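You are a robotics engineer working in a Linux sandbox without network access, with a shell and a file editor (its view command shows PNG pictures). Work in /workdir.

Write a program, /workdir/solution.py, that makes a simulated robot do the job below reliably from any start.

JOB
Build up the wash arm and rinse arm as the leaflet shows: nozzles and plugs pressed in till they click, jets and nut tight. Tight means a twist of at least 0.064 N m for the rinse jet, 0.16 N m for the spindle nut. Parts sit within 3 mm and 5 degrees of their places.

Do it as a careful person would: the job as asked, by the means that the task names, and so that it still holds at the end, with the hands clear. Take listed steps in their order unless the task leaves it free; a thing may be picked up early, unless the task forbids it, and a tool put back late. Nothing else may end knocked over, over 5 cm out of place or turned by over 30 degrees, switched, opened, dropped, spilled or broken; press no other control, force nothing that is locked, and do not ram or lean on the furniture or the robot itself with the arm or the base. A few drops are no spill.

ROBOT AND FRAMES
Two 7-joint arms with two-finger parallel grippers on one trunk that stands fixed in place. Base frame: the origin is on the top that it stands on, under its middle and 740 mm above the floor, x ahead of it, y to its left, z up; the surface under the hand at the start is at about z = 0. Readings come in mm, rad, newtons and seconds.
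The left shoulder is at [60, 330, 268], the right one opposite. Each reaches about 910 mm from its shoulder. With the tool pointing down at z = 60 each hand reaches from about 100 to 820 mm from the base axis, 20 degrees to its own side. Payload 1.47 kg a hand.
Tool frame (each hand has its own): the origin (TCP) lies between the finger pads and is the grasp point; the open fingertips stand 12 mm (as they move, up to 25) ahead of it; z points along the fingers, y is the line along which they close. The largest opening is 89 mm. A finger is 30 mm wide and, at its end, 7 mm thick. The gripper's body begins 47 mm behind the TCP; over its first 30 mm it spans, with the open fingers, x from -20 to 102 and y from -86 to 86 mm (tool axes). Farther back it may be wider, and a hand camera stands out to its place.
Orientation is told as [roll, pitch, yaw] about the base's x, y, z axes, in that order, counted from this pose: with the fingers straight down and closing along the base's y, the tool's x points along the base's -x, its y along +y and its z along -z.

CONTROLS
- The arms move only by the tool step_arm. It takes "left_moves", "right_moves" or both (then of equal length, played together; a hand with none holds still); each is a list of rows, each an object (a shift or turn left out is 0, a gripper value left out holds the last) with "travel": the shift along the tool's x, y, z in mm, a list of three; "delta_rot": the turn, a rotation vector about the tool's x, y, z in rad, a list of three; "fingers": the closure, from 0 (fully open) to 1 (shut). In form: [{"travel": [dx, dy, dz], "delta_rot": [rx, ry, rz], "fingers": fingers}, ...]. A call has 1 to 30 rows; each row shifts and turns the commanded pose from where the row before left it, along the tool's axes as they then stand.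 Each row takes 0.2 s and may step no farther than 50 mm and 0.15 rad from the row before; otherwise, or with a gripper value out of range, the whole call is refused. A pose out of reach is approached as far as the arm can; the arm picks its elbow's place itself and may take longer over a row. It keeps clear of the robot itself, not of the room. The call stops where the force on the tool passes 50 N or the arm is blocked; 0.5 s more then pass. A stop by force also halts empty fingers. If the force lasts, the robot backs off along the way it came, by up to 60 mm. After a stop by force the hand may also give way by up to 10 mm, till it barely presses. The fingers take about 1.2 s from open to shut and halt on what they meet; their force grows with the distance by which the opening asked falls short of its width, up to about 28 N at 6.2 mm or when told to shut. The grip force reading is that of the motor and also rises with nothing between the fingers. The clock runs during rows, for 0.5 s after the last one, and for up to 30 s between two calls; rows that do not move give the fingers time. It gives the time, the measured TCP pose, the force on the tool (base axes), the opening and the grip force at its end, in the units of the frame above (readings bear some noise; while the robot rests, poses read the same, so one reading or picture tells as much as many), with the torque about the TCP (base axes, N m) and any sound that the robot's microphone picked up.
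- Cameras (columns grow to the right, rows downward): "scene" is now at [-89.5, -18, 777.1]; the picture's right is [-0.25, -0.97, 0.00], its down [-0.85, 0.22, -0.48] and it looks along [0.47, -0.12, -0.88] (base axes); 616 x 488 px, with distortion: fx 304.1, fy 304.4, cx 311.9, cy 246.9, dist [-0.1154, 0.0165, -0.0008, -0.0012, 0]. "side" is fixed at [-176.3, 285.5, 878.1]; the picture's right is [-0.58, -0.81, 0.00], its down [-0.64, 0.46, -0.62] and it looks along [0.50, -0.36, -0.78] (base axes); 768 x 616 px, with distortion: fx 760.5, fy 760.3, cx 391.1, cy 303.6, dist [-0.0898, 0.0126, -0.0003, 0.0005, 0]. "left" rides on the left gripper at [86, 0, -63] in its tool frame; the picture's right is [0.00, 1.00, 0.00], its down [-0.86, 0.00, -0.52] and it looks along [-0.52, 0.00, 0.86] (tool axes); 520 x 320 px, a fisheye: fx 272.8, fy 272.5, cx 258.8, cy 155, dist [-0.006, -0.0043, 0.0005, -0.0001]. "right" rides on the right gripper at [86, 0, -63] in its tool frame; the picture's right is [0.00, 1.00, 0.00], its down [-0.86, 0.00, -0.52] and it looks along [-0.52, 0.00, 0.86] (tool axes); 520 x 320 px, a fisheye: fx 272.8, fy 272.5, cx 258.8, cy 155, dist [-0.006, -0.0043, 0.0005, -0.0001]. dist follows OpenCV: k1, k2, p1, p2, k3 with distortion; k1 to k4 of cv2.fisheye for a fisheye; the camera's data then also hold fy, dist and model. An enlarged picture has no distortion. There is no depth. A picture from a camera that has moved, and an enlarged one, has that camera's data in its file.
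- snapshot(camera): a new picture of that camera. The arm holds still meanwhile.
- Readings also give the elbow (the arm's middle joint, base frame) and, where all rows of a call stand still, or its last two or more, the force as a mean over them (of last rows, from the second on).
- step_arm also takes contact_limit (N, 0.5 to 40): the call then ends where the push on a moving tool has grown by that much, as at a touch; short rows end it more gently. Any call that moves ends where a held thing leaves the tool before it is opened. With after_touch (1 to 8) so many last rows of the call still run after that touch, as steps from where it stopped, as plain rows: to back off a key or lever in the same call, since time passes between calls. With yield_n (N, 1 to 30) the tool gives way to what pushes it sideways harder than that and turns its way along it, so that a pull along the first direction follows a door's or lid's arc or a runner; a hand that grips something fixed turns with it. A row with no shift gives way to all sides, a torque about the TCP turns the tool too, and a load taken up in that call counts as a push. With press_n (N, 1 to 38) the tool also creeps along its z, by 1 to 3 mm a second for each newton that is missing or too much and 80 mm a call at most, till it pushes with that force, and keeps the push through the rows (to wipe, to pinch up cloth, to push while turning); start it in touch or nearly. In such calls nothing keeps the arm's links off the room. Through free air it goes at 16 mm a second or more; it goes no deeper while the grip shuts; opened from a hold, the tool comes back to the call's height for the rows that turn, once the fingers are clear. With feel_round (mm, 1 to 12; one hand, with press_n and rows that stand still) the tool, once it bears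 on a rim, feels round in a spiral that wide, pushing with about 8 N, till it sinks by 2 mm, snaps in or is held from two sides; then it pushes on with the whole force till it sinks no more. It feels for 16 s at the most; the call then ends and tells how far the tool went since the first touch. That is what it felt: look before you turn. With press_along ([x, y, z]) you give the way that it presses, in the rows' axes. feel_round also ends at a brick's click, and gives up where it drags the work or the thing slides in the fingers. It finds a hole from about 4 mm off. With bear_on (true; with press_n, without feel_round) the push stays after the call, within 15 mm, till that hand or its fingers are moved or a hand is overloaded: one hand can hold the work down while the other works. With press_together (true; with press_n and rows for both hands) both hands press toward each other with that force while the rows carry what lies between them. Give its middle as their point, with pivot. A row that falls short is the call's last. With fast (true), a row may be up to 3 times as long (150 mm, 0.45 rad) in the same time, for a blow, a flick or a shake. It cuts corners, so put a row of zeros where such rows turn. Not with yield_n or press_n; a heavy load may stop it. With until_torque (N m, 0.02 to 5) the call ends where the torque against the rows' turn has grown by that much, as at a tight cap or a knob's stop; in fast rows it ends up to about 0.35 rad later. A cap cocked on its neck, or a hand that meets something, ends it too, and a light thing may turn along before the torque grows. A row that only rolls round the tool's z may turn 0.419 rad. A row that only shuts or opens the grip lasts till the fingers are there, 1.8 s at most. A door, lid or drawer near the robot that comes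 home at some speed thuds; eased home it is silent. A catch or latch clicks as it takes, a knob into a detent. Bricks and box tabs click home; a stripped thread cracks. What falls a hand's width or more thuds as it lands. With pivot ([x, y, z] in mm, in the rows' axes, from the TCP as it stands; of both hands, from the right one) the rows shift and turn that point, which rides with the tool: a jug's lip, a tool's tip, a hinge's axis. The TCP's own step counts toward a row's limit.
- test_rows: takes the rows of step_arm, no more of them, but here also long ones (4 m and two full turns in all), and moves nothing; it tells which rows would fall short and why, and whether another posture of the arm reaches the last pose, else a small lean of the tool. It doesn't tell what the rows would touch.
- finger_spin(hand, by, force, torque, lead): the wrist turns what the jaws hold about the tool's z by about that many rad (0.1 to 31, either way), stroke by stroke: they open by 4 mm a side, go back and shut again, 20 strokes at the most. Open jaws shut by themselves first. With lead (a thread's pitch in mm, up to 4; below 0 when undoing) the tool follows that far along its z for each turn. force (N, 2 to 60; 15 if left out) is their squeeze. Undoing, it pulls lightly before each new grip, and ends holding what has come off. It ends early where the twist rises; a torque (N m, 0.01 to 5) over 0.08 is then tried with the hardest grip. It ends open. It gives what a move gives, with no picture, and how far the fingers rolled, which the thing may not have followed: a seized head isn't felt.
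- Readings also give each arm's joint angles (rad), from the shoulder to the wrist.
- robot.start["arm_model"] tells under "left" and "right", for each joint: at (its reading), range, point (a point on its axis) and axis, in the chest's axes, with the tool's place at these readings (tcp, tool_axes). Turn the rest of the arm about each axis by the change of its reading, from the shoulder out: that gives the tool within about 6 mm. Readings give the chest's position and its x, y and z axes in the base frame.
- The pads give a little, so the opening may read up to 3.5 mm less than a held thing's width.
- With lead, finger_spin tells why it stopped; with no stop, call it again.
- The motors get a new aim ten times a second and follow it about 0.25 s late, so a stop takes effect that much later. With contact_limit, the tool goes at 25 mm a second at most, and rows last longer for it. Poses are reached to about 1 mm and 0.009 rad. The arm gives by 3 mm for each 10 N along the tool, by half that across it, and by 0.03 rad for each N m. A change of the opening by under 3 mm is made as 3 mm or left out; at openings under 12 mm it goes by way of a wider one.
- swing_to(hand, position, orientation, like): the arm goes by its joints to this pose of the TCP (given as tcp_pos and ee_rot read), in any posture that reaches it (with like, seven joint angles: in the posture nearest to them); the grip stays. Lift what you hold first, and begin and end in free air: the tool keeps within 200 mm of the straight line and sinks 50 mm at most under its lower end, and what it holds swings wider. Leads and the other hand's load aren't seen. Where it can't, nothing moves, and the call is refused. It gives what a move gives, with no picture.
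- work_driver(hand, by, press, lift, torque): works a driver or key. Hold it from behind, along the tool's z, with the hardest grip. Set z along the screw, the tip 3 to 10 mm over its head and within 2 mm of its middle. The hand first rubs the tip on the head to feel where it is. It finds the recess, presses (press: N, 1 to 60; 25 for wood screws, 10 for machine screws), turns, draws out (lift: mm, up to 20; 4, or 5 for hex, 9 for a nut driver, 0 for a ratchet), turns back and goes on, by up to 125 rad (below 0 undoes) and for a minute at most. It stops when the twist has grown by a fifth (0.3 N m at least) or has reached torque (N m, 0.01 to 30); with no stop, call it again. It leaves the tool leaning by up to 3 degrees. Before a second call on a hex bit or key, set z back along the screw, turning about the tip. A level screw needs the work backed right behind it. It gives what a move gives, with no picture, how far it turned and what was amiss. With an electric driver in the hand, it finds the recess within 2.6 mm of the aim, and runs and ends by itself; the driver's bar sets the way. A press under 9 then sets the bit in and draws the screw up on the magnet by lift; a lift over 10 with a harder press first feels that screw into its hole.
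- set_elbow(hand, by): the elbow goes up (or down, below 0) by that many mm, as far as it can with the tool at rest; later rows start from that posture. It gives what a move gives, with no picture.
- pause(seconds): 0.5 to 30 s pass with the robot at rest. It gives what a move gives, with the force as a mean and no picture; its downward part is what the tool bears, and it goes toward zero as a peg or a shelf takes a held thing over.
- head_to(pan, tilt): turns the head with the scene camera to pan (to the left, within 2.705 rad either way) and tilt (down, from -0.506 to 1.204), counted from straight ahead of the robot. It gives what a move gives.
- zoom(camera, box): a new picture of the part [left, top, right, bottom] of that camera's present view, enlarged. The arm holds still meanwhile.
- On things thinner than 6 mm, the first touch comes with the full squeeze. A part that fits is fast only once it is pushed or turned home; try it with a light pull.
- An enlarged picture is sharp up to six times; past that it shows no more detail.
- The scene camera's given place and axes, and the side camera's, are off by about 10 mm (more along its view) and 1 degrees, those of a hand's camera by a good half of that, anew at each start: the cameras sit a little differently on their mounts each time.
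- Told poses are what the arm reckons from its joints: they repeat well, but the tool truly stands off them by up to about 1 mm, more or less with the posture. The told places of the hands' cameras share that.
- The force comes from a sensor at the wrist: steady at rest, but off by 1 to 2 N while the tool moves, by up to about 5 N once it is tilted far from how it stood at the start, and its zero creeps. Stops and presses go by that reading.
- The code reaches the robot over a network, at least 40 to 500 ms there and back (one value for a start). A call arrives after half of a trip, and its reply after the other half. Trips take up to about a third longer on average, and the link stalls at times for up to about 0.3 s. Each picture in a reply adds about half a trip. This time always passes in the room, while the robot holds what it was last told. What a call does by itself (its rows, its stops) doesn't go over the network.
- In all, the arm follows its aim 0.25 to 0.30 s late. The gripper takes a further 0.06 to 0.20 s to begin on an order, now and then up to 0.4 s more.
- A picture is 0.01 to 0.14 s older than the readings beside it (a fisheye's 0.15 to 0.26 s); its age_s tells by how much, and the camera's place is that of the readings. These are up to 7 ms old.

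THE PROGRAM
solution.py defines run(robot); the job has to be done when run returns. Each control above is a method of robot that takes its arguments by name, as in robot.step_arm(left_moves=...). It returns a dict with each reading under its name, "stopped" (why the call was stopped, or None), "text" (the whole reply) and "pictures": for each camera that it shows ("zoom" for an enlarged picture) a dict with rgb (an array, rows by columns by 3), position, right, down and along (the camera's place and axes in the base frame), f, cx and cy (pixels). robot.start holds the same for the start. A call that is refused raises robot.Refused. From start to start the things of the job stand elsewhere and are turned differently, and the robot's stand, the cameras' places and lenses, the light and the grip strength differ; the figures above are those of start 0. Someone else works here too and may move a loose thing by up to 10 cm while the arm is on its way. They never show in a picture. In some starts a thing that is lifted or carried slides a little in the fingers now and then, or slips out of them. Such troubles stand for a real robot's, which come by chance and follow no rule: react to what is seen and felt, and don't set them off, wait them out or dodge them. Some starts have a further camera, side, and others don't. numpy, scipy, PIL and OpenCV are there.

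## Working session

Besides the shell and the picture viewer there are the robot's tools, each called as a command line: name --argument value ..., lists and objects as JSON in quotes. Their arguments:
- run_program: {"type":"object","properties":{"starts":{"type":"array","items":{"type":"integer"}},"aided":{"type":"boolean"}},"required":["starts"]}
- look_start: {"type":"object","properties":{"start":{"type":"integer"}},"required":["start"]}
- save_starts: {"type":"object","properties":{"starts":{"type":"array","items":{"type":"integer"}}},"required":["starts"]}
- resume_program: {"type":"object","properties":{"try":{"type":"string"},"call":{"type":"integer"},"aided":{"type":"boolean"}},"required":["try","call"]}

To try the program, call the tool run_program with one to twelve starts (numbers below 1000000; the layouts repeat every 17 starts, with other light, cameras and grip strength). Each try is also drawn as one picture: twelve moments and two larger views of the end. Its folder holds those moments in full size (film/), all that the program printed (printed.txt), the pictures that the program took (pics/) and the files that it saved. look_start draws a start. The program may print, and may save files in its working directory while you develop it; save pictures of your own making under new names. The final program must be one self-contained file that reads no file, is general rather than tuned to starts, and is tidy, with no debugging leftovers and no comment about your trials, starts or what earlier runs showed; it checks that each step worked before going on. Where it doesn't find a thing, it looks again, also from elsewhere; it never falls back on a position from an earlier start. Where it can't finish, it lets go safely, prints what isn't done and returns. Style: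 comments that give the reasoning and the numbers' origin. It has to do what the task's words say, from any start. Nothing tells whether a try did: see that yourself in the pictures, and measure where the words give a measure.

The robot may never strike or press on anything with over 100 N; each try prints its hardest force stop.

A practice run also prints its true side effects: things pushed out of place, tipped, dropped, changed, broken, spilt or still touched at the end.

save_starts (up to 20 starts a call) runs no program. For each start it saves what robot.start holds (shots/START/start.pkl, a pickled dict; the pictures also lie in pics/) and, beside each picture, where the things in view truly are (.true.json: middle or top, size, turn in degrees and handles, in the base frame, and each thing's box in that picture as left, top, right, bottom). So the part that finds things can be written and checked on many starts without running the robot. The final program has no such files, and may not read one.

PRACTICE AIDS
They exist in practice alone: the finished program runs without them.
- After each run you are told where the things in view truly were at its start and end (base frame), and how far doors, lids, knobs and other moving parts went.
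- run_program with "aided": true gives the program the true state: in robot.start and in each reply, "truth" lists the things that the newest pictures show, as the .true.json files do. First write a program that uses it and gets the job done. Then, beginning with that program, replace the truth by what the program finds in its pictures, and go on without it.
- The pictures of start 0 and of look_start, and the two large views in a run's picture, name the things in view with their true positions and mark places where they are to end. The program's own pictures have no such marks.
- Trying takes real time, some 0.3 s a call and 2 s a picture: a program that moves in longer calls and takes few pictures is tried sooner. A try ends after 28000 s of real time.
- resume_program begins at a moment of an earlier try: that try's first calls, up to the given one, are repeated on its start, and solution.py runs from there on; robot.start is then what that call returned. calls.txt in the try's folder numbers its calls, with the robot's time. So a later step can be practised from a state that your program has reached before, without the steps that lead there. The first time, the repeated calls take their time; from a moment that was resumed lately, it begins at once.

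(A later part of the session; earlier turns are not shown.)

```bash
cd /workdir && cat src/80_job.py src/90_main.py; cat dev/drops.py dev/r_washdrop.py dev/r_full.py
```

```text
# ---------------------------------------------------------------- the job

HOLD_AT = {WASH_ARM: 178, RINSE_ARM: 102}       # the wash arm is held at its end, the rinse arm between its jets


class Seat:
    """Where a part belongs: on the manifold's axis with its lower end at `height`, or in the arm's hole at `reach`."""

    def __init__(self, scene, kind, height, bar=None, reach=0.0):
        self.scene, self.kind, self.height, self.bar, self.reach = scene, kind, height, bar, reach
        self.pad_gap = 3.0 if bar else 1.5                  # a part that is pressed in may slide a little in the pads
        self.hold_at = -np.sign(reach) * (135 if abs(reach) == 70 else HOLD_AT.get(bar, 0))     # keeps the hands apart
        self.fastens = bool(bar) or kind is NUT             # a ring or an arm need only lie there
        self.part, self.done = None, False                  # a part may lie on it without being home

    @property
    def base(self):
        return next(part for part in self.scene.built if part.kind is self.bar) if self.bar else self.scene.manifold

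    def pose(self):
        if self.bar:
            return self.base.pose * Pose([self.reach, 0, self.kind.middle + self.height])
        return Pose(level(self.base.pose.p) + UP * (self.height + self.kind.middle), self.scene.home(self.kind))

    def goals(self):
        return [self.pose() * Pose([0, 0, 0], about_z(a)) for a in np.radians(range(0, 360, 180 if self.kind in ARMS else 30))]

    def hands(self, nearer_first):
        """Each hand fills the wash arm's holes on its own side, while the other holds the other end."""
        return [HANDS[self.reach < 0]] if self.bar is WASH_ARM else nearer_first

    def takes(self, held):
        """Whether a part is so far into its hole that it may be fast there, or so far down the spindle that it can be left."""
        offset = held.pose.p - self.pose().p
        return norm(level(offset)) < 8 and offset[2] < (10 if self.fastens else 25)

    def put(self, part, pose):
        """Notes that a part now lies on it."""
        self.clear()
        self.part, part.pose, part.close = part, pose, True
        self.base.carried.append(part)
        self.scene.built.append(part)
        self.scene.update_work()

    def clear(self):
        if self.part:
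            self.base.carried.remove(self.part)
            self.scene.built.remove(self.part)
        self.part = None

    def look(self):
        """Finds out whether a part lies on it, or has stopped short of it: in the hole, or on a step of the spindle."""
        self.clear()
        pose = self.pose()
        steps = (0, 4, 8) if self.bar else {0, 8, 20 * (self.kind is BUSH), max(SHOULDER_TOP - self.height, 0)}
        pictures = self.scene.views(pose.p + max(steps) / 2 * UP, min(self.kind.radius, 80) + 20 + max(steps) / 2, 200, self.base)
        views, firmness = [(picture, picture.hidden) for picture in pictures], stiffness([3, 3, 3], [0.1, 0.1, 0.3])
        found = max((Part(self.kind, *fit_widely(views, self.kind.features, pose + step * UP, firmness, (5, 3, 2, 1.2, 0.8)))
                     for step in steps), key=lambda part: part.share)
        print('  on seat?', found.pose.p - pose.p, found, self.kind in ARMS or max(coloured(*view, found) for view in views), 'pic', pictures[0].index)  #DEV
        if found.share > 0.55 and (self.kind in ARMS or max(coloured(*view, found) for view in views) > 0.3):
            self.put(found, found.pose)
            # The wash arm's bore is wide, as the bush goes into it; so it still has to be centred.
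            self.done = not self.fastens and self.kind is not WASH_ARM and found.pose.p[2] - pose.p[2] < 1.5 and found.tilt() < 4
        return bool(self.part)

    def __str__(self):
        return self.kind.name + (f" at {self.reach:+.0f} mm" if self.bar else "")


class Job:
    def __init__(self, robot):
        self.rig = Rig(robot)
        self.eyes = Eyes(self.rig)
        self.scene = scene = Scene(self.rig, self.eyes)
        self.planner = Planner(self.rig, scene)
        self.hands = Hands(self.rig, self.eyes, scene, self.planner)
        # The leaflet's order. Heights on the spindle add up the parts' own; in the arms they count from the hub's middle.
        # The inner jets come first, so that the hand that holds the arm is never near the one that turns.
        self.seats = ([Seat(scene, kind, height) for kind, height in ((SEAL, 39), (THRUST, 48), (WASH_ARM, 56), (BUSH, 60))]
                      + [Seat(scene, NOZZLE, -3, WASH_ARM, reach) for reach in (60, 100, 140, -60, -100, -140)]
                      + [Seat(scene, PLUG, -3, WASH_ARM, reach) for reach in (-180, 180)]
                      + [Seat(scene, SPACER, 91), Seat(scene, RINSE_ARM, 107)]
                      + [Seat(scene, JET, -1.3, RINSE_ARM, reach) for reach in (70, -70, 135, -135)]
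                      + [Seat(scene, TOP_WASHER, 125), Seat(scene, NUT, 134.3)])

    def set_up(self):
        self.eyes.find_bench()
        for hand in HANDS:
            self.rig.park(hand)
        self.eyes.calibrate()
        self.scene.fixtures = [solid.moved(self.eyes.bench) for solid in (*RACKS.values(), *RESTS, MAT, TABLE)]
        self.scene.survey()

    def candidates(self, kind, seat):
        """The loose parts of a kind, the handiest first."""
        def cost(part):
            room = min([norm(part.pose.p - other.pose.p) for other in self.scene.loose if other is not part] + [60])
            return (part.tilt() > 30) - 0.5 * part.close - room / 60 - 2 * min(part.share, 0.6) + norm(part.pose.p - seat.pose().p) / 600

        return sorted((part for part in self.scene.loose if part.kind is kind), key=cost)

    def blocker(self, part, plan):
        """The first thing to move so that `plan`, told which parts to disregard, finds a way."""
        skin = part.skin(8)
        others = [other for other in self.scene.loose if other is not part and not apart(skin, other.solids(), 110)]
        others.sort(key=lambda other: gap(skin, other.solids()).min())
        return next((others[count] for count in range(min(len(others), 4)) if plan(others[:count + 1])), None)

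    def improve(self, part, wish, useful=lambda part: True, depth=2):
        """One step toward having a part upright at a free and useful spot. Gives whether there was one to take."""
        if not part.close:
            try:
                self.scene.measure(part)
                return True
            except NoWay:
                pass
        elif plan := self.planner.better_place(part, wish, useful):
            self.hands.relocate(*plan)
            return True
        other = depth and self.blocker(part, lambda without: self.planner.better_place(part, wish, useful, without))
        print('blocker of', part, ':', other)  #DEV
        return bool(other) and self.improve(other, other.pose.p, depth=depth - 1)

    def turn_bar(self, bar, axes):
        """Turns a fitted arm about the spindle by one of its ends, the one nearer to the robot first."""
        for side in sorted((1, -1), key=lambda side: side * (bar.pose.x[0] + axes[0, 0])):
            reach = side * HOLD_AT[bar.kind]
            for hand in self.scene.hands_for(bar.pose([reach, 0, 0])):
                if self.planner.on_bar(hand, bar, reach, axes):
                    self.rig.park(OTHER[hand])
                    self.hands.steady(hand, bar, reach, axes)
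                    self.hands.let_go(hand)
                    return True
        return False

    def uncover(self, part):
        """Turns a fitted arm away from a part that has come to lie under it or close beside it."""
        for bar in self.scene.bars():
            along, across, _ = bar.pose.local(part.pose.p)
            if abs(across) < 60 and abs(along) < bar.kind.radius + 60:
                return self.turn_bar(bar, about_z(-0.6 * np.sign(along * across)) @ bar.pose.R)
        return False

    def dislodge(self, part):
        """Drags a part into the open. That may push others along, so the bench is looked over again."""
        grasp = part.close and self.planner.to_open(part)
        if grasp:
            self.hands.drag(grasp)
            self.scene.loose.remove(part)
            self.scene.loose.append(Part(part.kind, part.pose + level(grasp.stroke[-1])))
            self.scene.survey()
        return bool(grasp)

    def fetch(self, seat):
        """A grasp with which a part can go on the seat. Parts are sought, measured, stood up and moved as that needs."""
        ways, search = self.planner.ways_to(seat), self.scene.search(seat.kind)
        for _ in range(20):
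            candidates = self.candidates(seat.kind, seat)
            for part in candidates:
                def useful(moved):
                    return self.planner.can_take(moved, ways, seat.hands(self.scene.hands_for(moved.pose.p)), part)

                if part.close and (grasp := self.planner.to_seat(part, seat)):
                    return grasp
                if self.improve(part, (part.pose.p + seat.pose().p) / 2, useful):
                    break
            else:
                if candidates and not self.rig.leeway:
                    self.rig.leeway = 9.0
                elif self.planner.failed:
                    self.planner.failed.clear()
                elif not (any(map(self.uncover, candidates)) or any(map(self.dislodge, candidates)) or next(search, False)):
                    break
        raise Trouble(f"no {seat.kind.name} is to be had")

    def clear_under(self, zone):
        """Moves the parts that an arm would hang over."""
        stuck = []
        for _ in range(30):
            under = [part for part in self.scene.loose if part.kind in SMALL_KINDS and part not in stuck
                     and (np.abs(self.scene.manifold.pose.local(part.pose.p)[:2]) < zone - 4).all()]
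            if not under:
                return
            if not self.improve(under[0], under[0].pose.p):
                stuck.append(under[0])

    def hold_base(self, seat, grasp):
        """The other hand takes hold of the spray arm. Meanwhile the part waits low where it was picked up; if that
        is in the way, above and beyond its seat; and else high up."""
        rig, hand = self.rig, grasp.hand

        def go_ahead():
            for goal in self.planner.placings(grasp, seat.goals())[:1]:
                hover = rig.space(hand).above(goal * grasp.hold)
                rig.go(hand, hover + seat.base.pose.x * np.sign(seat.reach) * 80, hover, *grasp.at(goal))

        for make_room in (lambda: None, go_ahead, lambda: rig.park(hand)):
            try:
                make_room()
                return self.hands.steady(OTHER[hand], seat.base, seat.hold_at, self.scene.home(seat.bar))
            except NoWay:
                if self.hands.grip[OTHER[hand]]:
                    break
        raise NoWay(f"the {OTHER[hand]} hand can't hold the {seat.bar.name}")

    def bring(self, seat):
        """Brings a part over its seat. Gives the grasp and the part's goal."""
        rig, scene, hands = self.rig, self.scene, self.hands
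        if seat.kind in ARMS:
            self.clear_under(WASH_ZONE if seat.kind is WASH_ARM else RINSE_ZONE)
        grasp = self.fetch(seat)
        hands.pick(grasp)
        if seat.bar:
            self.hold_base(seat, grasp)
        goals = self.planner.placings(grasp, seat.goals(), alone=False)
        if not goals:
            raise NoWay(f"the {grasp.hand} hand doesn't reach the seat")
        # The seat is measured again by the hand that will fit the part, as the two arms' reckonings differ.
        # A spray arm would hide the manifold from straight above.
        goal, base = goals[0], seat.base
        aside = 45 * goal.y * np.sign(goal.y @ (SHOULDER[grasp.hand] - goal.p)) * (seat.kind in ARMS)
        picture = hands.carry(grasp, goal, aside)
        # A jet is heavy enough to tip the rinse arm within its bore's play, which lifts the other end by up to 4 mm.
        firmness = stiffness([1.2, 1.2, 0.01], [0.001, 0.02, 0.01], base.pose.R) if seat.kind is JET else upright(1.5, 0.01)
        pose, share = scene.refit([picture], base, firmness, held=[hands.held(grasp)])
        if share > 0.45:    # the manifold is known by touch, and little of it shows here, so this finding counts half
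            goal = pose * base.pose.inverse() * goal if seat.bar else goal + (pose.p - base.pose.p) / 2
        elif 0 < share < 0.3 and not seat.bar:
            raise Trouble("the manifold isn't where it was")
        return grasp, goal

    def take_in_place(self, seat):
        """Takes hold of a part that lies on its seat without being home. Gives the grasp and the part's goal."""
        grasp = self.planner.to_seat(seat.part, seat)
        if not grasp:
            raise NoWay(f"neither hand can take the {seat.kind.name} where it is")
        if seat.bar:
            self.rig.park(grasp.hand)
            self.hands.steady(OTHER[grasp.hand], seat.base, seat.hold_at, self.scene.home(seat.bar))
        else:
            self.rig.park(OTHER[grasp.hand])
        self.hands.take(grasp)
        pose, home = seat.part.pose, seat.pose()
        place = [*pose.p[:2], home.p[2]] if seat.fastens else home.p
        return grasp, home if seat.kind in ARMS else Pose(place, shortest_turn(pose.z, UP) @ pose.R)

    def mount(self, seat):
        hands, kind = self.hands, seat.kind
        grasp, goal = self.take_in_place(seat) if seat.part else self.bring(seat)
        if seat.bar is WASH_ARM:
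            hands.press_in(grasp, goal)
        elif kind is JET:       # both are turned to about twice the twist that counts as tight
            hands.screw_in(grasp, goal, 7.6, 3.7, 0.14)
        elif kind is NUT:
            hands.screw_in(grasp, goal, 12.1, 7.5, 0.3)
        else:
            hands.thread(grasp, goal)
        seat.put(grasp.part, seat.pose() if kind in ARMS else Pose(seat.pose().p, goal.R))
        seat.done = seat.fastens        # the click or the twist has told
        hands.let_go(grasp.hand)
        if seat.bar:
            hands.let_go(OTHER[grasp.hand])
        elif not seat.done:
            lies = hands.confirm(grasp.hand, seat.part, stiffness([1, 1, 1], 0.03), least=0.35)
            if lies.p[2] - seat.pose().p[2] > 3 or angle_between(lies.z, UP) > np.radians(5):
                raise Trouble(f"the {kind.name} isn't right down")
            seat.done = True

    def line_up(self):
        """Turning the nut may take the arms along, so at the end they are brought back into line."""
        for _ in range(3):
            self.scene.survey()
            off = [bar for bar in self.scene.bars() if angle_between(bar.pose.x, self.scene.home(bar.kind)[:, 0]) > np.radians(2.5)]
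            if not off:
                return
            for bar in off[::-1]:
                self.turn_bar(bar, self.scene.home(bar.kind))
        raise Trouble("the arms don't stay in line")

    def free_hands(self, seat, dropped):
        """Lets go of what is fitted or stuck, and puts a carried part down."""
        rig, scene, hands = self.rig, self.scene, self.hands
        carried = None
        for hand in sorted(HANDS, key=lambda h: bool(hands.grip[h] and hands.grip[h].part in scene.bars())):
            grasp = hands.grip[hand]
            if not grasp:
                hands.back_out(hand)
            elif (dropped or grasp.part in scene.loose + scene.built or abs(rig.opening(hand) - grasp.width) > 7
                  or seat and seat.takes(hands.held(grasp)) and (not seat.fastens or hands.is_fast(hand))):
                hands.let_go(hand)
            else:
                carried = grasp
                rig.rise(hand)
        if carried:
            rig.park(OTHER[carried.hand])
            hands.put_down(carried, self.planner.put_aside(carried, carried.part.pose.p, bool) or carried.part.pose)

    def recover(self, seat, trouble):
        """Frees the hands and finds out how things stand."""
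        if seat:
            self.scene.manifold.close = False       # it stands loose, and may have been dragged
        for _ in range(4):
            try:
                self.free_hands(seat, isinstance(trouble, Dropped))
                if self.scene.fixtures:
                    self.scene.survey()
                if seat and not seat.done and seat.look():
                    self.scene.survey()     # the head took it for a loose part
                return
            except SETBACKS as another:
                print('  in recovery:', repr(another))  #DEV
                trouble = another

    def persist(self, step, seat=None, attempts=12):
        """Does a step, and after trouble tries it again. Gives whether it worked."""
        failed, count, self.rig.leeway = self.planner.failed, len(self.planner.failed), 0.0
        for attempt in range(attempts):
            if len(failed) == count:        # no grasp was to blame this time, so all get another chance
                failed.clear()
            count, self.planner.whim = len(failed), 1.5 * (attempt > 1)
            try:
                step(seat) if seat else step()
                return True
            except SETBACKS as trouble:
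                print(f"{seat or step.__name__}: {trouble}")
                print('TROUBLE', seat, repr(trouble), ckpt(self, f't{CALLS[0]}'), '' if isinstance(trouble, Trouble) else traceback.format_exc())  #DEV
                self.recover(seat, trouble)
                if seat and seat.done:
                    return True
        return False

    def give_up(self):
        """What a hand still holds is lowered till it rests on something, and let go there."""
        for hand in HANDS:
            if self.hands.grip[hand]:
                with suppress(Trouble):
                    self.rig.feel(hand, -UP, self.rig.pose(hand).p[2])
                    self.hands.let_go(hand)

    def run(self):
        if self.persist(self.set_up, attempts=3):
            for seat in self.seats:
                print('=====', seat, 't', round(self.rig.state['time_s']), 'real', round(time.time() - T0), 'cpu', round(time.process_time()), ckpt(self, CALLS[0]))  #DEV
                if not self.persist(self.mount, seat):
                    break
        left = [str(seat) for seat in self.seats if not seat.done]
        if not left and not self.persist(self.line_up, attempts=3):
            left = ["lining up the arms"]
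        if left:
            self.give_up()
        print("Not done: " + ", ".join(left) if left else "The wash arm and the rinse arm are built up.")


def run(robot):
    Job(robot).run()
# stress harness: lets go of the seat's part at a random place on its way, N times, and lets the program recover
def truth_of(job, kind):
    d = job.rig.robot.snapshot(camera='scene'); CALLS[0] += 1
    return [(t['centre'], t['yaw'], t['tilt'], t['foot_top_z']) for t in d.get('truth', []) if t['name'] == kind.name]
def stress(job, seat, drops, seed):
    rig, rng, left, carry, drag = job.rig, np.random.default_rng(seed), [drops], Hands.carry, Hands.drag
    def dropping(self, grasp, goal, aside=0.0):
        if left[0] and grasp.part.kind is seat.kind and norm(level(goal.p - seat.pose().p)) < 10:
            left[0] -= 1; hand = grasp.hand
            hover, now, f = rig.space(hand).above(goal * grasp.hold) + aside, rig.pose(hand), min(1, rng.uniform(0.25, 1.2))
            mid = Pose(now.p + f * (hover.p - now.p) + rng.normal(size=3) * [12, 12, 0] * (f < 1), turn(f * turn_of(hover.R @ now.R.T)) @ now.R)
            mid.p[2] = hover.p[2] + 4
            try: rig.go(hand, mid, step=25)
            except NoWay: rig.go(hand, hover, step=25)
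            at = self.held(grasp).pose
            with suppress(Trouble): rig.fingers(hand, grasp.width + 6); rig.rest(hand, 5); rig.fingers(hand, 0)
            say('DROP', round(f, 2), at.p - level(job.scene.manifold.pose.p), round(np.degrees(heading(at.x))), '->', truth_of(job, seat.kind) if seat.kind.count == 1 else '')
            raise Dropped('let go for the test')
        return carry(self, grasp, goal, aside)
    def dragging(self, grasp):
        drag(self, grasp); say('DRAGGED', truth_of(job, grasp.part.kind) if grasp.part.kind.count == 1 else '')
    Hands.carry, Hands.drag = dropping, dragging
    ok, fails = False, 0
    while not ok and fails < 2:
        before = left[0]; ok = job.persist(job.mount, seat, attempts=3); fails = fails + 1 if left[0] == before else 0
    Hands.carry, Hands.drag = carry, drag
    say('STRESS', seat, 'ok' if ok else 'FAILED', 'drops', drops - left[0]); print('STRESS', seat, ok, drops - left[0])
    return ok
def run(robot):
    job = Job(robot); seed = int(robot.start['left_tcp_pos'][0] * 10 + robot.start['right_tcp_pos'][1] * 10) % 9973
    try:
        job.persist(job.set_up)
        for seat in job.seats[:3]:
            say('=====', seat, 't', round(job.rig.state['time_s']), 'real', round(time.time() - T0), ckpt(job, CALLS[0]))
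            if not (stress(job, seat, 6, seed) if seat.kind in ARMS else job.persist(job.mount, seat)): break
    except Exception as e: say(traceback.format_exc()); print('FAIL', repr(e)); ckpt(job, 'fail')
    say('END t', job.rig.state['time_s'], 'real', round(time.time() - T0), 'cpu', round(time.process_time()))
    save_log()
def run(robot):
    job = Job(robot)
    try:
        job.run()
    except Exception as e:
        say(traceback.format_exc()); print('FAIL', repr(e)); ckpt(job, 'fail')
    say('END t', job.rig.state['time_s'], 'real', round(time.time() - T0), 'cpu', round(time.process_time()))
    save_log()
```

```bash
cd /workdir && for r in runs/0{2,3}*; do if [ -f $r/printed.txt ]; then n=$(grep -c -E "left the tool|has left the fingers" $r/printed.txt); a=$(grep -E "^(wash arm|rinse arm): .*(left the tool|has left the fingers)" $r/printed.txt | cut -c1-10 | tr '\n' ' '); l=$(tail -1 $r/printed.txt | cut -c1-50); c=$(wc -l < $r/calls.txt); echo "$(basename $r) calls $c drops $n $a | $l"; fi; done | awk '$3>400 || $5>0'
```

```text
027_start2 calls 495 drops 0  | FAIL NoWay('the left arm has no room for a straigh
027_start5 calls 307 drops 1  | FAIL Trouble('stopped (left hand): the held thing 
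029_start2 calls 642 drops 0  | FAIL AttributeError("'Picture' object has no attri
030_start0 calls 2628 drops 0  | Not done: rinse jet at +135 mm, rinse jet at -135 
030_start1 calls 843 drops 0  | Not done: seal ring, thrust washer, wash arm, bear
030_start14 calls 1852 drops 1  | The wash arm and the rinse arm are built up.
030_start15 calls 1701 drops 0  | Not done: rinse jet at +135 mm, rinse jet at -135 
030_start2 calls 1871 drops 2 wash arm:   | Not done: wash nozzle at -140 mm, end plug at -180
030_start3 calls 3061 drops 0  | Not done: wash nozzle at -60 mm, wash nozzle at -1
030_start4 calls 1423 drops 1 wash arm:   | The wash arm and the rinse arm are built up.
030_start5 calls 812 drops 0  | Not done: wash nozzle at -60 mm, wash nozzle at -1
030_start6 calls 865 drops 0  | Not done: wash nozzle at +100 mm, wash nozzle at +
030_start9 calls 2666 drops 0  | Not done: wash nozzle at -100 mm, wash nozzle at -
031_start1 calls 875 drops 0  | The wash arm and the rinse arm are built up.
031_start10 calls 608 drops 0  | Not done: wash arm, bearing bush, wash nozzle at +
031_start3 calls 950 drops 1 rinse arm:  | Not done: rinse jet at +70 mm, rinse jet at -135 m
031_start7 calls 1254 drops 0  | Not done: lining up the arms
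031_start8 calls 970 drops 0  | The wash arm and the rinse arm are built up.
032_start34 calls 1550 drops 2  | The wash arm and the rinse arm are built up.
032_start35 calls 1296 drops 0  | Not done: wash nozzle at -100 mm, wash nozzle at -
032_start37 calls 1350 drops 0  | The wash arm and the rinse arm are built up.
032_start38 calls 1470 drops 0  | The wash arm and the rinse arm are built up.
032_start40 calls 1744 drops 0  | The wash arm and the rinse arm are built up.
032_start41 calls 1657 drops 0  | The wash arm and the rinse arm are built up.
032_start43 calls 1903 drops 0  | The wash arm and the rinse arm are built up.
032_start45 calls 2061 drops 0  | The wash arm and the rinse arm are built up.
032_start46 calls 1683 drops 3 wash arm:   | The wash arm and the rinse arm are built up.
032_start48 calls 1657 drops 0  | The wash arm and the rinse arm are built up.
032_start49 calls 1346 drops 0  | The wash arm and the rinse arm are built up.
032_start50 calls 1802 drops 0  | The wash arm and the rinse arm are built up.
033_start51 calls 1728 drops 2  | The wash arm and the rinse arm are built up.
033_start52 calls 1596 drops 1  | The wash arm and the rinse arm are built up.
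033_start53 calls 2951 drops 0  | Not done: wash nozzle at -140 mm, end plug at -180
033_start54 calls 1366 drops 0  | The wash arm and the rinse arm are built up.
033_start56 calls 1330 drops 0  | The wash arm and the rinse arm are built up.
033_start57 calls 1654 drops 0  | The wash arm and the rinse arm are built up.
033_start59 calls 1555 drops 0  | The wash arm and the rinse arm are built up.
033_start60 calls 1633 drops 1  | The wash arm and the rinse arm are built up.
033_start61 calls 1433 drops 0  | The wash arm and the rinse arm are built up.
033_start62 calls 1872 drops 2 wash arm:  wash arm:   | The wash arm and the rinse arm are built up.
033_start64 calls 1386 drops 0  | The wash arm and the rinse arm are built up.
033_start65 calls 1679 drops 1  | The wash arm and the rinse arm are built up.
038_start68 calls 2971 drops 0  | Not done: rinse jet at -135 mm, top washer, spindl
038_start69 calls 1502 drops 0  | The wash arm and the rinse arm are built up.
038_start70 calls 2975 drops 1 rinse arm:  | Not done: rinse arm, rinse jet at +70 mm, rinse je
038_start72 calls 1519 drops 1  | The wash arm and the rinse arm are built up.
038_start74 calls 2438 drops 6 rinse arm: rinse arm:  | The wash arm and the rinse arm are built up.
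038_start75 calls 1539 drops 0  | The wash arm and the rinse arm are built up.
038_start77 calls 1512 drops 0  | The wash arm and the rinse arm are built up.
038_start79 calls 1642 drops 0  | The wash arm and the rinse arm are built up.
038_start80 calls 1776 drops 1 wash arm:   | Not done: wash arm, bearing bush, wash nozzle at +
038_start82 calls 1729 drops 1  | The wash arm and the rinse arm are built up.
038_start83 calls 1419 drops 0  | The wash arm and the rinse arm are built up.
038_start84 calls 1621 drops 1  | The wash arm and the rinse arm are built up.
039_start2 calls  drops 0  | NameError: name 'namedtuple' is not defined
039_start5 calls  drops 0  | NameError: name 'namedtuple' is not definedbash: runs/039_start2/calls.txt: No such file or directory
bash: runs/039_start5/calls.txt: No such file or directory
```

```bash
cd /workdir && cat dev/off.py dev/trace.py dev/ck.py dev/resume.sh dev/surv.py; cat dev/mock.py | head -120
```

```text
# offline helpers: exec(open('/workdir/dev/off.py').read())
import glob,pickle,sys,time,json
sys.path.insert(0,'/workdir/dev')
from mos import mosaic
exec(''.join(open(f).read() for f in sorted(glob.glob('/workdir/src/*.py'))))
np.set_printoptions(precision=2,suppress=True,linewidth=170)
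class Log:
    def __init__(s,run):
        s.dir=glob.glob(f'/workdir/runs/{run}')[0]; s.L=pickle.load(open(s.dir+'/log.pkl','rb'))
        s.files=sorted(glob.glob(s.dir+'/pics/*_zoom.png'),key=lambda f:int(f.split('/')[-1].split('_')[0]))[-len(s.L):]
        s.bench=Pose(*s.L[-1]['bench'])
    def __getitem__(s,i):
        e=s.L[i]; raw=cv2.imread(s.files[i])[...,::-1]
        p=Picture(cv2.GaussianBlur(raw.astype(np.float32),(0,0),0.9)/e['white'].astype(np.float32),Pose(*e['pose']),e['f'],e['centre'])
        p.hidden=cv2.imdecode(e['hidden'],0); p.meta=e; p.index=i; return p
    def pano(s,k=1):
        i=[j for j,e in enumerate(s.L) if e['name']=='scene'][1+6*k:7+6*k]
        return overhead([s[j] for j in i],s.bench.p+[-280,-630,0],s.bench.p+[260,620,0],1.4)
def bgr(p,gain=1.0): return (p.rgb[...,::-1]*gain).clip(0,255).astype(np.uint8).copy()
def truth(start): return json.load(open(f'/workdir/shots/{start%17}/pics/000_scene.true.json'))['things']
class Stub: pass
def draw(p,parts,gain=1.3,im=None,text=True):
    im=bgr(p,gain) if im is None else im
    for a in parts:
        for f in a.kind.features:
            if f.facing and f.facing*(unit(p.pose.p-a.pose.p)@a.pose.z)<0.2: continue
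            X,n=outline(p,f,a.pose,3)
            for u,v in p.project(X).round().astype(int):
                if 0<=u<im.shape[1] and 0<=v<im.shape[0]: im[v,u]=(255,0,255)
        u,v=p.project(a.pose.p).astype(int)
        if text: cv2.putText(im,f'{a.kind.name.split()[-1][:3]} {a.tilt():.0f} {a.share:.2f}',(u-25,v-int(min(a.kind.radius,25)*p.scale(a.pose.p))-2),0,0.4,(0,255,255),1)
    return im
def scene_of(L):
    e=Stub(); e.bench=L.bench; e.bounds=lambda:Eyes.bounds(e); S=Scene(None,e); S.fixtures=[x.moved(L.bench) for x in (*RACKS.values(), *RESTS, MAT, TABLE)]; return S
exec(open('/workdir/dev/ck.py').read())
def load(run,name):
    return unpack(open(glob.glob(f'/workdir/runs/{run}/ck_{name}.pkl')[0],'rb').read(),None)
def why(job,part,ways):
    P=job.planner; G=list(P.grasps(part,ways)); print('geometric',len(G),[(g.way.pitch,round(g.way.tilt),round(np.degrees(angle_between(g.tool().z,-UP)))) for g in G][:14])
    for h in HANDS:
        for g in G[:6]:
            sp=job.rig.space(h,hand_balls(g.opening),alone=True); q=postures(h,g.tool()); n0=len(q)
            q=q[(np.abs(q[:, 0]) < 2.6) & (np.abs(q[:, 2]) < 2.4) & (q[:, 3] > 0.55)]
            c=sp.clearance(q,True) if len(q) else [-99]; hov=sp.above(g.approach())
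            print(h,n0,len(q),'best clear %.0f'%np.max(c),q[np.argmax(c)] if len(q) else '', 'hover',hov.p-g.tool().p,'entry',sp.entry([hov,g.approach(),g.tool()],job.rig.joints(h))[1])


# ---- development tracing (not part of the final program)
import pickle, time, traceback
np.set_printoptions(precision=2, suppress=True, linewidth=170)
Picture.index = -1
LOG = []; MOVES = []; OUT = open('trace.txt', 'w'); CALLS = [0]; T0 = time.time()
def say(*a): print(f'[{CALLS[0]}]', *a, file=OUT, flush=True)
_call = Rig.call
def _traced(s, control, **a):
    CALLS[0] += 1; q0 = {h: s.joints(h) for h in HANDS}
    try: r = _call(s, control, **a)
    except NoWay as e: say('   REFUSED', control, str(e)[:150]); raise
    except Trouble as e:
        r = s.state; MOVES.append((CALLS[0], control, a, {k: v for k, v in r.items() if k not in ('pictures', 'text')}, r.get('text', ''))); say('   STOP!', control, str(e)[:110]); raise
    MOVES.append((CALLS[0], control, a, {k: v for k, v in r.items() if k not in ('pictures', 'text')}, r['text'] if r.get('stopped') or 'press_n' in a else ''))
    if r.get('stopped') and 'as was asked' not in r['stopped']: say('   STOP', control, r['stopped'][:110])
    if control == 'swing_to':
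        off = np.abs(s.joints(a['hand']) - a['like']).max()
        if off > 0.3 or r.get('stopped'): say('   swing off', a['hand'], q0[a['hand']], '->', np.array(a['like']), 'got', s.joints(a['hand']))
    for l in r['text'].split('\n'):
        if l.startswith('heard'): say('   >>', l)
    return r
Rig.call = _traced
_zoom = Eyes.zoom
def _zoomed(s, name, box):
    p = _zoom(s, name, box)
    LOG.append(dict(call=CALLS[0], name=name, pose=(p.pose.p, p.pose.R), f=p.f, centre=p.centre, white=s.cameras[name].white, hidden=cv2.imencode('.png', p.hidden)[1],
                    tool={h: (s.rig.pose(h).p, s.rig.pose(h).R, s.rig.opening(h)) for h in HANDS}, bench=None if s.bench is None else (s.bench.p, s.bench.R)))
    LOG[-1]['truth'] = MOVES[-1][3].get('truth')
    p.index = len(LOG) - 1
    return p
Eyes.zoom = _zoomed
def save_log(): pickle.dump(LOG, open('log.pkl', 'wb')); pickle.dump(MOVES, open('moves.pkl', 'wb'))

import pickle, io
def _names(): return {id(v): k for k, v in globals().items() if isinstance(v, (type, Kind, Solid)) and not k.startswith('_') and k.isidentifier() and (isinstance(v, type) and v.__module__ == Pose.__module__ or k.isupper())}
def ckpt(job, name):
    names = _names()
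    class P(pickle.Pickler):
        def persistent_id(s, o): return 'robot' if o is job.rig.robot else names.get(id(o))
    state = job.rig.state; job.rig.state = {k: v for k, v in state.items() if k not in ('pictures', 'truth', 'arm_model')}
    with open(f'ck_{name}.pkl', 'wb') as f: P(f).dump(job)
    job.rig.state = state
def unpack(data, robot):
    class U(pickle.Unpickler):
        def persistent_load(s, k): return robot if k == 'robot' else globals()[k]
    return U(io.BytesIO(data)).load()
#!/bin/bash
# dev/resume.sh run ckpt bodyfile : builds solution.py that unpacks the checkpoint into `job` and runs the body
cd /workdir && { echo "import base64"; echo "CK = '$(base64 -w0 runs/$1/ck_$2.pkl)'"; echo "def run(robot):"; echo "    job = unpack(base64.b64decode(CK), robot); CALLS[0] = $2; rig, scene, hands = job.rig, job.scene, job.hands"; echo "    if not hasattr(rig, 'axes'): rig.axes = {h: rig.pose(h).R for h in HANDS}"; echo "    try:"; sed 's/^/        /' $3; echo "    except Exception as e:"; echo "        say(traceback.format_exc()); print('FAIL', repr(e)); ckpt(job, 'fail')"; echo "    save_log()"; } > /tmp/runfile.py && dev/build.sh /tmp/runfile.py
# dev/surv.py run:call ... -> /tmp/v.png : the head's survey starting at a call, from the saved zooms (told pose)
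import sys; exec(open('/workdir/dev/off.py').read())
ims=[]
for a in sys.argv[1:]:
    run,c=a.split(':'); c=int(c); P=[]
    Z=[int(l.split()[0]) for l in open(f'/workdir/runs/{run}/calls.txt') if l.strip().endswith('zoom')]; F=sorted(glob.glob(f'/workdir/runs/{run}/pics/*_zoom.png'),key=lambda f:int(f.split('/')[-1].split('_')[0]))
    for k in range(c,c+6):
        f=F[Z.index(k)]; d=json.load(open(f[:-4]+'.json'))
        P.append(Picture(cv2.imread(f)[...,::-1].astype(np.float32),told_pose(d),d['f'],[d['cx'],d['cy']]))
    w=overhead(P,np.array([110,-480,0]),np.array([640,520,0]),0.95); im=bgr(w,1.1); cv2.putText(im,a,(3,14),0,0.5,(0,255,255),1); ims.append(im)
n=2 if len(ims)>1 else 1; ims+=[ims[0]*0]*(-len(ims)%n)
cv2.imwrite('/tmp/v.png',np.vstack([np.hstack(ims[k:k+n]) for k in range(0,len(ims),n)]))
# kinematic mock: python3 dev/mock.py layout...   (tests planning and job logic only)
import glob,sys,time,json,re,traceback
src=''.join(open(f).read() for f in sorted(glob.glob('/workdir/src/*.py')))
src='\n'.join(l for l in src.split('\n') if not ('#DEV' in l and ('.index' in l or 'ckpt' in l)))
V='-v' in sys.argv
exec(re.sub(r'\bprint\((.*#DEV)',r'say(\1',src))
np.set_printoptions(precision=1,suppress=True,linewidth=170)
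def say(*a):
    if V or a[0] in ('blocker of',): print('   ',*a)
CAMERA_AXES = np.array([[0, -0.856, -0.517], [1, 0, 0], [0, -0.517, 0.856]])
class Refused(Exception): pass
class Robot:
    Refused=Refused
    def __init__(s):
        s.q={h:PARKING[2].copy() for h in HANDS}; s.w={h:88.7 for h in HANDS}; s.t=0; s.start=s.reply(); s.job=None; s.calls=0
    def reply(s,stopped=None,text='',**k):
        r=dict(text=text,stopped=stopped,**k)
        for h in HANDS:
            T=tool_pose(h,s.q[h]); r[h+'_tcp_pos']=T.p; r[h+'_ee_rot']=Rotation.from_matrix(T.R@TOOL_DOWN).as_euler('xyz'); r[h+'_joint angles']=s.q[h]; r[h+'_gripper_width']=s.w[h]; r[h+'_contact_force']=[0,0,0]; r[h+'_gripper_force']=0
        return r
    def swing_to(s,hand,like,**k): s.t+=1.5+np.abs(s.q[hand]-like).max(); s.calls+=1; s.q[hand]=np.array(like); return s.reply()
    def finger_spin(s,**k): s.t+=80; return s.reply('rose to the torque',**{'fingers rolled':34})
    def step_arm(s,**k):
        s.calls+=1
        for h in HANDS:
            rows=k.get(h+'_moves',[]); s.t+=0.2*len(rows)+0.45
            for row in rows:
                T=tool_pose(h,s.q[h]); assert norm(np.array(row.get('travel',[0,0,0.])))<=50 and (norm(np.array(row.get('delta_rot',[0,0,0.])))<=0.15 or 'travel' not in row)
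                if 'fingers' in row:
                    g=s.job.hands.grip[h]; s.w[h]=max(88.7*(1-row['fingers']),g.width if g else 0); continue
                if row==STILL: continue
                p=follow(h,s.q[h],T*Pose(row.get('travel',[0,0,0]),turn(row.get('delta_rot',[0,0,0]))))
                if p is None: raise RuntimeError('row fails '+h+str(s.q[h]))
                s.q[h]=p[-1]
        return s.reply(text='heard: snap' if 'left_moves' in k and 'right_moves' in k else '')
K={k.name:k for k in SMALL_KINDS+ARMS}
def layout(n,rng):
    T=json.load(open(f'/workdir/shots/{n}/pics/000_scene.true.json'))['things']; parts=[]
    m=[t for t in T if 'manifold' in t['name']][0]; bench=Pose([320,-50,0] if n==4 else m['centre'][:2]+[0])
    for t in T:
        if t['name'] in K:
            k=K[t['name']]; R=about_z(np.radians(t['yaw']))@turn(np.radians(t['tilt'])*np.eye(3)[0 if k in ARMS else 1]); h=k.points[:,2]
            p=Pose(np.array(t['centre'])-R@[0,0,(h.min()+h.max())/2],R)
            if t['tilt'] in (0,90,180) and k not in ARMS: p=rest_on(k,R,p.p,min((0,8,10),key=lambda f:abs(f-p(k.points)[:,2].min())))
            parts.append(Part(k,p))
    return bench,Part(MANIFOLD,Pose(m['centre'][:2]+[0],about_z(np.radians(-5 if n==4 else 0))),close=True),parts
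def trial(n):
    rng=np.random.default_rng(n); robot=Robot(); bench,man,parts=layout(n%17,rng)
    def init(s,rig): s.rig=rig; s.head=None
    Eyes.__init__=init; Eyes.find_bench=lambda s:s.set_bench(bench); Eyes.calibrate=lambda s:None
    Eyes.shoot=lambda s,name,t,r:Picture(np.zeros((4,4,3),np.float32),s.rig.pose(name)*Pose(CAMERA_AT,CAMERA_AXES),100,[2,2])
    def survey(s):
        if s.manifold: return
        s.manifold=man; s.loose=parts; s.update_work()
        for k in (NUT,JET,JET,JET,JET):
            while 1:
                p=bench([rng.uniform(-190,90),rng.uniform(-410,-150),0]); f=s.floor(p); lying=k is JET and rng.random()<0.3
                a=Part(k,rest_on(k,about_z(rng.uniform(0,7))@about_y(np.pi/2*lying),p,f))
                if f<=8 and apart(np.concatenate([x.skin(4) for x in a.solids()]),[x for o in parts for x in o.solids()]+s.fixtures[:-2]+man.solids(),4) and apart(a.pose(k.points),s.fixtures[-2:],-0.1): parts.append(a); break
    def inspect(s,place):
        s.views(place,55,185)
        for p in s.loose: p.close|=norm(level(p.pose.p-place))<45 and p.kind not in ARMS
    Scene.survey=survey; Scene.inspect=inspect; Scene.refit=lambda s,pics,part,*a,**k:(part.pose,1.0)
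    Hands.centre=lambda s,g,t:None; Hands.is_fast=lambda s,h:True
    def ease(s,hand,most,done=lambda:False):
        if not done(): s.bear(hand,4)
        return done()
    Hands.ease=ease
    globals()['fit']=lambda v,f,start,*a:(start,1.0,None)
    moves=[]; rel=Hands.relocate
    def relocate(s,g,goal): moves.append(f"{g.hand[0]}:{g.part.kind.name.split()[-1]}{g.part.tilt():.0f}>{abs(g.way.tilt):.0f}p{g.way.pitch}{'E' if g.way.by_ends else 'S'*(g.width!=g.part.kind.width)}"); rel(s,g,goal)
    Hands.relocate=relocate
    job=Job(robot); robot.job=job; job.set_up(); t0=time.time(); res='ok'
    try:
        for seat in job.seats:
            t1=time.time(); job.rig.leeway=0; say('==',seat); job.mount(seat)
            if time.time()-t1>25: moves.append(f'[{seat} {time.time()-t1:.0f}s]')
    except Exception as e:
        res=f'FAIL at {seat}: {e!r}'
        if not isinstance(e,Trouble) or V: traceback.print_exc()
    Hands.relocate=rel; globals().update(job=job,seat=seat)
    print(n,res,f'cpu {time.time()-t0:.0f} sim {robot.t:.0f} calls {robot.calls}',' '.join(moves),flush=True)
for a in sys.argv[1:]:
    if a.isdigit(): trial(int(a))
def why(job,part,ways):
    P=job.planner; G=list(P.grasps(part,ways)); print('geometric',len(G),[(g.way.pitch,round(g.way.tilt),round(np.degrees(angle_between(g.tool().z,-UP)))) for g in G][:14])
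    for h in HANDS:
        for g in G[:6]:
            sp=job.rig.space(h,hand_balls(g.opening),alone=True); q=postures(h,g.tool()); n0=len(q)
            q=q[(np.abs(q[:, 0]) < 2.6) & (np.abs(q[:, 2]) < 2.4) & (q[:, 3] > 0.55)]
            c=sp.clearance(q,True) if len(q) else [-99]; hov=sp.above(g.approach())
            print(h,n0,len(q),'best clear %.0f'%np.max(c),q[np.argmax(c)] if len(q) else '', 'hover',hov.p-g.tool().p,'entry',sp.entry([hov,g.approach(),g.tool()],job.rig.joints(h))[1])
```

```bash
cd /workdir && for r in 030_start2 030_start4 031_start3 032_start46 033_start62; do echo "== $r"; grep -n -B6 -A6 -E "TROUBLE (wash|rinse) arm Dropped" runs/$r/trace.txt | cut -c1-230 | grep -v "refit\|swing " ; done | head -90; for r in 038_start70 038_start74 038_start80; do echo == $r; cat runs/$r/printed.txt | cut -c1-200 | head -12; done
```

```text
== 030_start2
57-[232] take left wash[444.7  49.6  28.7] t1 a90 s0.89 lean 40.0 (-40, 0, 58) spot [-7.5   0.   12.98] 70 1.83
59-[241]   touched False False 0.25 [ 0.56 -0.35  0.35]
60-[243]   grip 58.0 58 28.2 [-0.4   0.53  0.61]
61:[245] TROUBLE wash arm Dropped('stopped in row 3 (left hand): the held thing left the tool; the commanded pose is now the measured one') None
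63-[256] survey manifold[319.7 -49.6   0. ] t0 a1 s0.59 [wash[443.8  49.4  32.2] t1 a90 s0.91?, rinse[ 188.9 -130.4   22.2] t1 a90 s0.91?, nozzle[306.6 301.   10.4] t90 a175 s0.94?, nozzle[118.  171.4  10.4] t90 a-48 s0.92?, space
65-[262] take left wash[445.2  49.6  28.8] t0 a90 s0.88 lean 40.0 (-40, 0, 58) spot [-7.5   0.   12.98] 70 1.82
67-[271]   touched False False -0.4 [ 0.34  0.51 -0.4 ]
== 030_start4
57-[215] take left wash[445.1  50.2  29.1] t0 a90 s0.88 lean 40.0 (-40, 0, 58) spot [-7.5   0.   12.98] 70 1.83
59-[221]   touched False False 0.37 [-0.17  0.09  0.37]
60-[223]   grip 58.0 58 27.6 [-0.04 -0.36  0.73]
61:[225] TROUBLE wash arm Dropped('stopped in row 2 (left hand): the held thing left the tool; the commanded pose is now the measured one') None
63-[236] survey manifold[304.6 -62.7   0. ] t0 a-5 s0.68 [wash[441.9  49.8  33.1] t1 a90 s0.92?, rinse[ 189.  -131.1   21.8] t1 a90 s0.89?, spacer[ 450.5 -319.3   16. ] t0 a-38 s0.87, nozzle[329.4 307.7  10.4] t90 a-61 s0.91?, noz
65-[242] take left wash[444.   50.1  29.7] t0 a90 s0.88 lean 40.0 (-40, 0, 58) spot [-7.5   0.   12.98] 70 1.81
67-[247]   touched False False -0.03 [ 0.39  0.42 -0.03]
== 031_start3
191-[544] ===== rinse arm t 813 real 1162 cpu 50 None
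193-[555] take left rinse[180.6 114.8  15.5] t3 a68 s0.63 lean 3.0 (0, 0, 42) spot [ 0.    0.   16.42] 54 2.05
195-[567]   touched False False -0.27 [ 0.41 -0.48 -0.31]
196-[569]   grip 42.5 42 27.5 [-0.77  0.22 -0.53]
197:[570] TROUBLE rinse arm Dropped('stopped in row 5 (left hand): the held thing left the tool; the commanded pose is now the measured one') None
200-[582] survey manifold[368.6  -0.5   0. ] t0 a-0 s0.77? [rinse[167.2 118.4  15.7] t3 a66 s0.78?, top[ 378.2 -391.8    4. ] t0 a0 s0.94?, jet[ 262.7 -378.3   11. ] t180 a180 s0.90?, jet[ 409.  -405.5   11. ] t180 a-180 s0.89?, n
201-[582]   in recovery: NoWay('neither hand has a view of this place')
== 032_start46
59-[250] take left nozzle[310.7 245.9  25.8] t0 a0 s0.80 lean 0.0 (0, 0, 20.8) spot [ 0.  0. 20.] 32.8 1.8
61-[257]   touched True True -0.88 [-0.6  -0.14 -0.88]
62-[259]   grip 20.4 20.8 27.4 [ 0.84 -0.32  2.34]
63-[261] put down at [289.5  169.25  23.75]
64-[262]    STOP! swing_to stopped (left hand): the held thing left the tool; the commanded pose is now the measured one
65:[262] TROUBLE wash arm Dropped('stopped (left hand): the held thing left the tool; the commanded pose is now the measured one') None
67-[276] survey manifold[369.3  49.7   0. ] t0 a-0 s0.82? [wash[493.1 148.9  31.6] t1 a90 s0.93?, rinse[238.7 -30.5  23.9] t1 a90 s0.89?, nozzle[180.3 239.   10.4] t90 a-144 s0.94?, top[ 339.6 -365.3    4. ] t0 a-0 s0.92?, bush[ 4
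69-[289]   on seat? [ 0.49  0.43 75.85] wash[369.8  50.1 144.8] t2 a90 s0.17? True pic 66
70-[296] inspect [ 368.19 -127.97   19.  ] [jet[ 366.7 -127.5   22.1] t0 a-0 s0.75]
71-[296] take right jet[ 366.7 -127.5   22.1] t0 a-0 s0.75 lean 0.0 (0, 0, 21) spot [ 0.  0. 12.] 33 0.52
== 033_start62
58-[219] inspect [ 314.96 -124.3    34.5 ] [bush[ 315.7 -124.9   34.4] t0 a-0 s0.97]
59-[219] take right bush[ 315.7 -124.9   34.4] t0 a-0 s0.97 lean 0.0 (0, 0, 38) spot [0.   0.   4.36] 50 0.51
61-[226]   touched False False 0.92 [ 0.17  0.22 -0.38]
62-[228]   grip 36.7 38 27.7 [0.09 0.21 0.37]
63-[230]    STOP! step_arm stopped in row 2 (right hand): the held thing left the tool; the commanded pose is now the measured one
64:[230] TROUBLE wash arm Dropped('stopped in row 2 (right hand): the held thing left the tool; the commanded pose is now the measured one') None
66-[241] survey manifold[370.2   0.7  -0. ] t0 a0 s0.82? [wash[493.6  99.9  32. ] t1 a90 s0.94?, rinse[178.8 -23.6  18.2] t2 a114 s0.68?, spacer[ 456.  -209.7   16. ] t0 a-26 s0.96, jet[ 282.4 -362.8   11. ] t180 a-180 s0.85?, jet
68-[259]   on seat? [ 0.51  0.73 76.49] wash[371.    1.3 145.5] t7 a89 s0.18? True pic 56
69-[267] inspect [ 341.81 -189.67   19.  ] [jet[ 342.5 -189.5   19.3] t178 a166 s0.85]
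70-[267] take right jet[ 342.5 -189.5   19.3] t178 a166 s0.85 lean 64.0 (15, 103, 21) spot [-6.5  0.  20. ] 33 2.0
--
79-[296] take right bush[ 322.6 -138.5   26.2] t67 a-48 s0.92 lean 37.0 (-30, 0, 38) spot [ 0.    0.   13.86] 50 1.06
81-[302]   touched False False 0.73 [-0.19 -0.15  0.73]
82-[304]   grip 37.7 38 27.5 [-0.6   0.14  0.36]
83-[306] put down at [ 290.45 -104.75   34.5 ]
84-[307]    STOP! swing_to stopped (right hand): the held thing left the tool; the commanded pose is now the measured one
85:[307] TROUBLE wash arm Dropped('stopped (right hand): the held thing left the tool; the commanded pose is now the measured one') None
87-[318] survey manifold[370.3   0.6  -0. ] t0 a0 s0.82? [wash[493.6  99.9  32. ] t1 a90 s0.94?, rinse[178.7 -23.6  18.5] t2 a114 s0.68?, spacer[ 456.  -209.7   16. ] t0 a-26 s0.96, jet[ 282.4 -362.8   11. ] t180 a-180 s0.85?, noz
90-[339]   on seat? [ 0.72  0.07 78.32] wash[371.2   0.7 147.3] t4 a88 s0.21? True pic 73
91-[347] inspect [ 369.88 -107.9    27.19] [bush[ 371.  -108.9   27. ] t68 a14 s0.91]
== 038_start70
wash arm: the rinse jet has slid in the fingers
wash nozzle at +140 mm: stopped (left hand): the arm was blocked (forearm on something outside); the commanded pose is now the measured one
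rinse arm: stopped (right hand): the held thing left the tool; the commanded pose is now the measured one
rinse arm: no rinse arm is to be had
rinse arm: no rinse arm is to be had
rinse arm: no rinse arm is to be had
rinse arm: no rinse arm is to be had
rinse arm: no rinse arm is to be had
rinse arm: no rinse arm is to be had
rinse arm: no rinse arm is to be had
rinse arm: no rinse arm is to be had
rinse arm: no rinse arm is to be had
== 038_start74
seal ring: the seal ring isn't round the spindle
wash nozzle at +60 mm: the fingers didn't shut on the wash nozzle
wash nozzle at -100 mm: stopped (left hand): the held thing left the tool; the commanded pose is now the measured one
end plug at +180 mm: stopped in row 10 (left hand): the held thing left the tool; the commanded pose is now the measured one
end plug at +180 mm: stopped in row 4 (left hand): the held thing left the tool; the commanded pose is now the measured one
rinse arm: stopped in row 2 (right hand): the held thing left the tool; the commanded pose is now the measured one
rinse arm: stopped (right hand): the held thing left the tool; the commanded pose is now the measured one
rinse arm: the fingers didn't shut on the rinse arm
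rinse arm: the fingers didn't shut on the rinse arm
rinse arm: the fingers didn't shut on the rinse arm
rinse arm: the rinse arm isn't where it should be
rinse arm: the fingers didn't shut on the rinse arm
== 038_start80
wash arm: the fingers didn't shut on the bearing bush
wash arm: stopped (left hand): the held thing left the tool; the commanded pose is now the measured one
wash arm: no wash arm is to be had
wash arm: no wash arm is to be had
wash arm: no wash arm is to be had
wash arm: no wash arm is to be had
wash arm: no wash arm is to be had
wash arm: no wash arm is to be had
wash arm: no wash arm is to be had
wash arm: no wash arm is to be had
wash arm: no wash arm is to be had
wash arm: no wash arm is to be had
```

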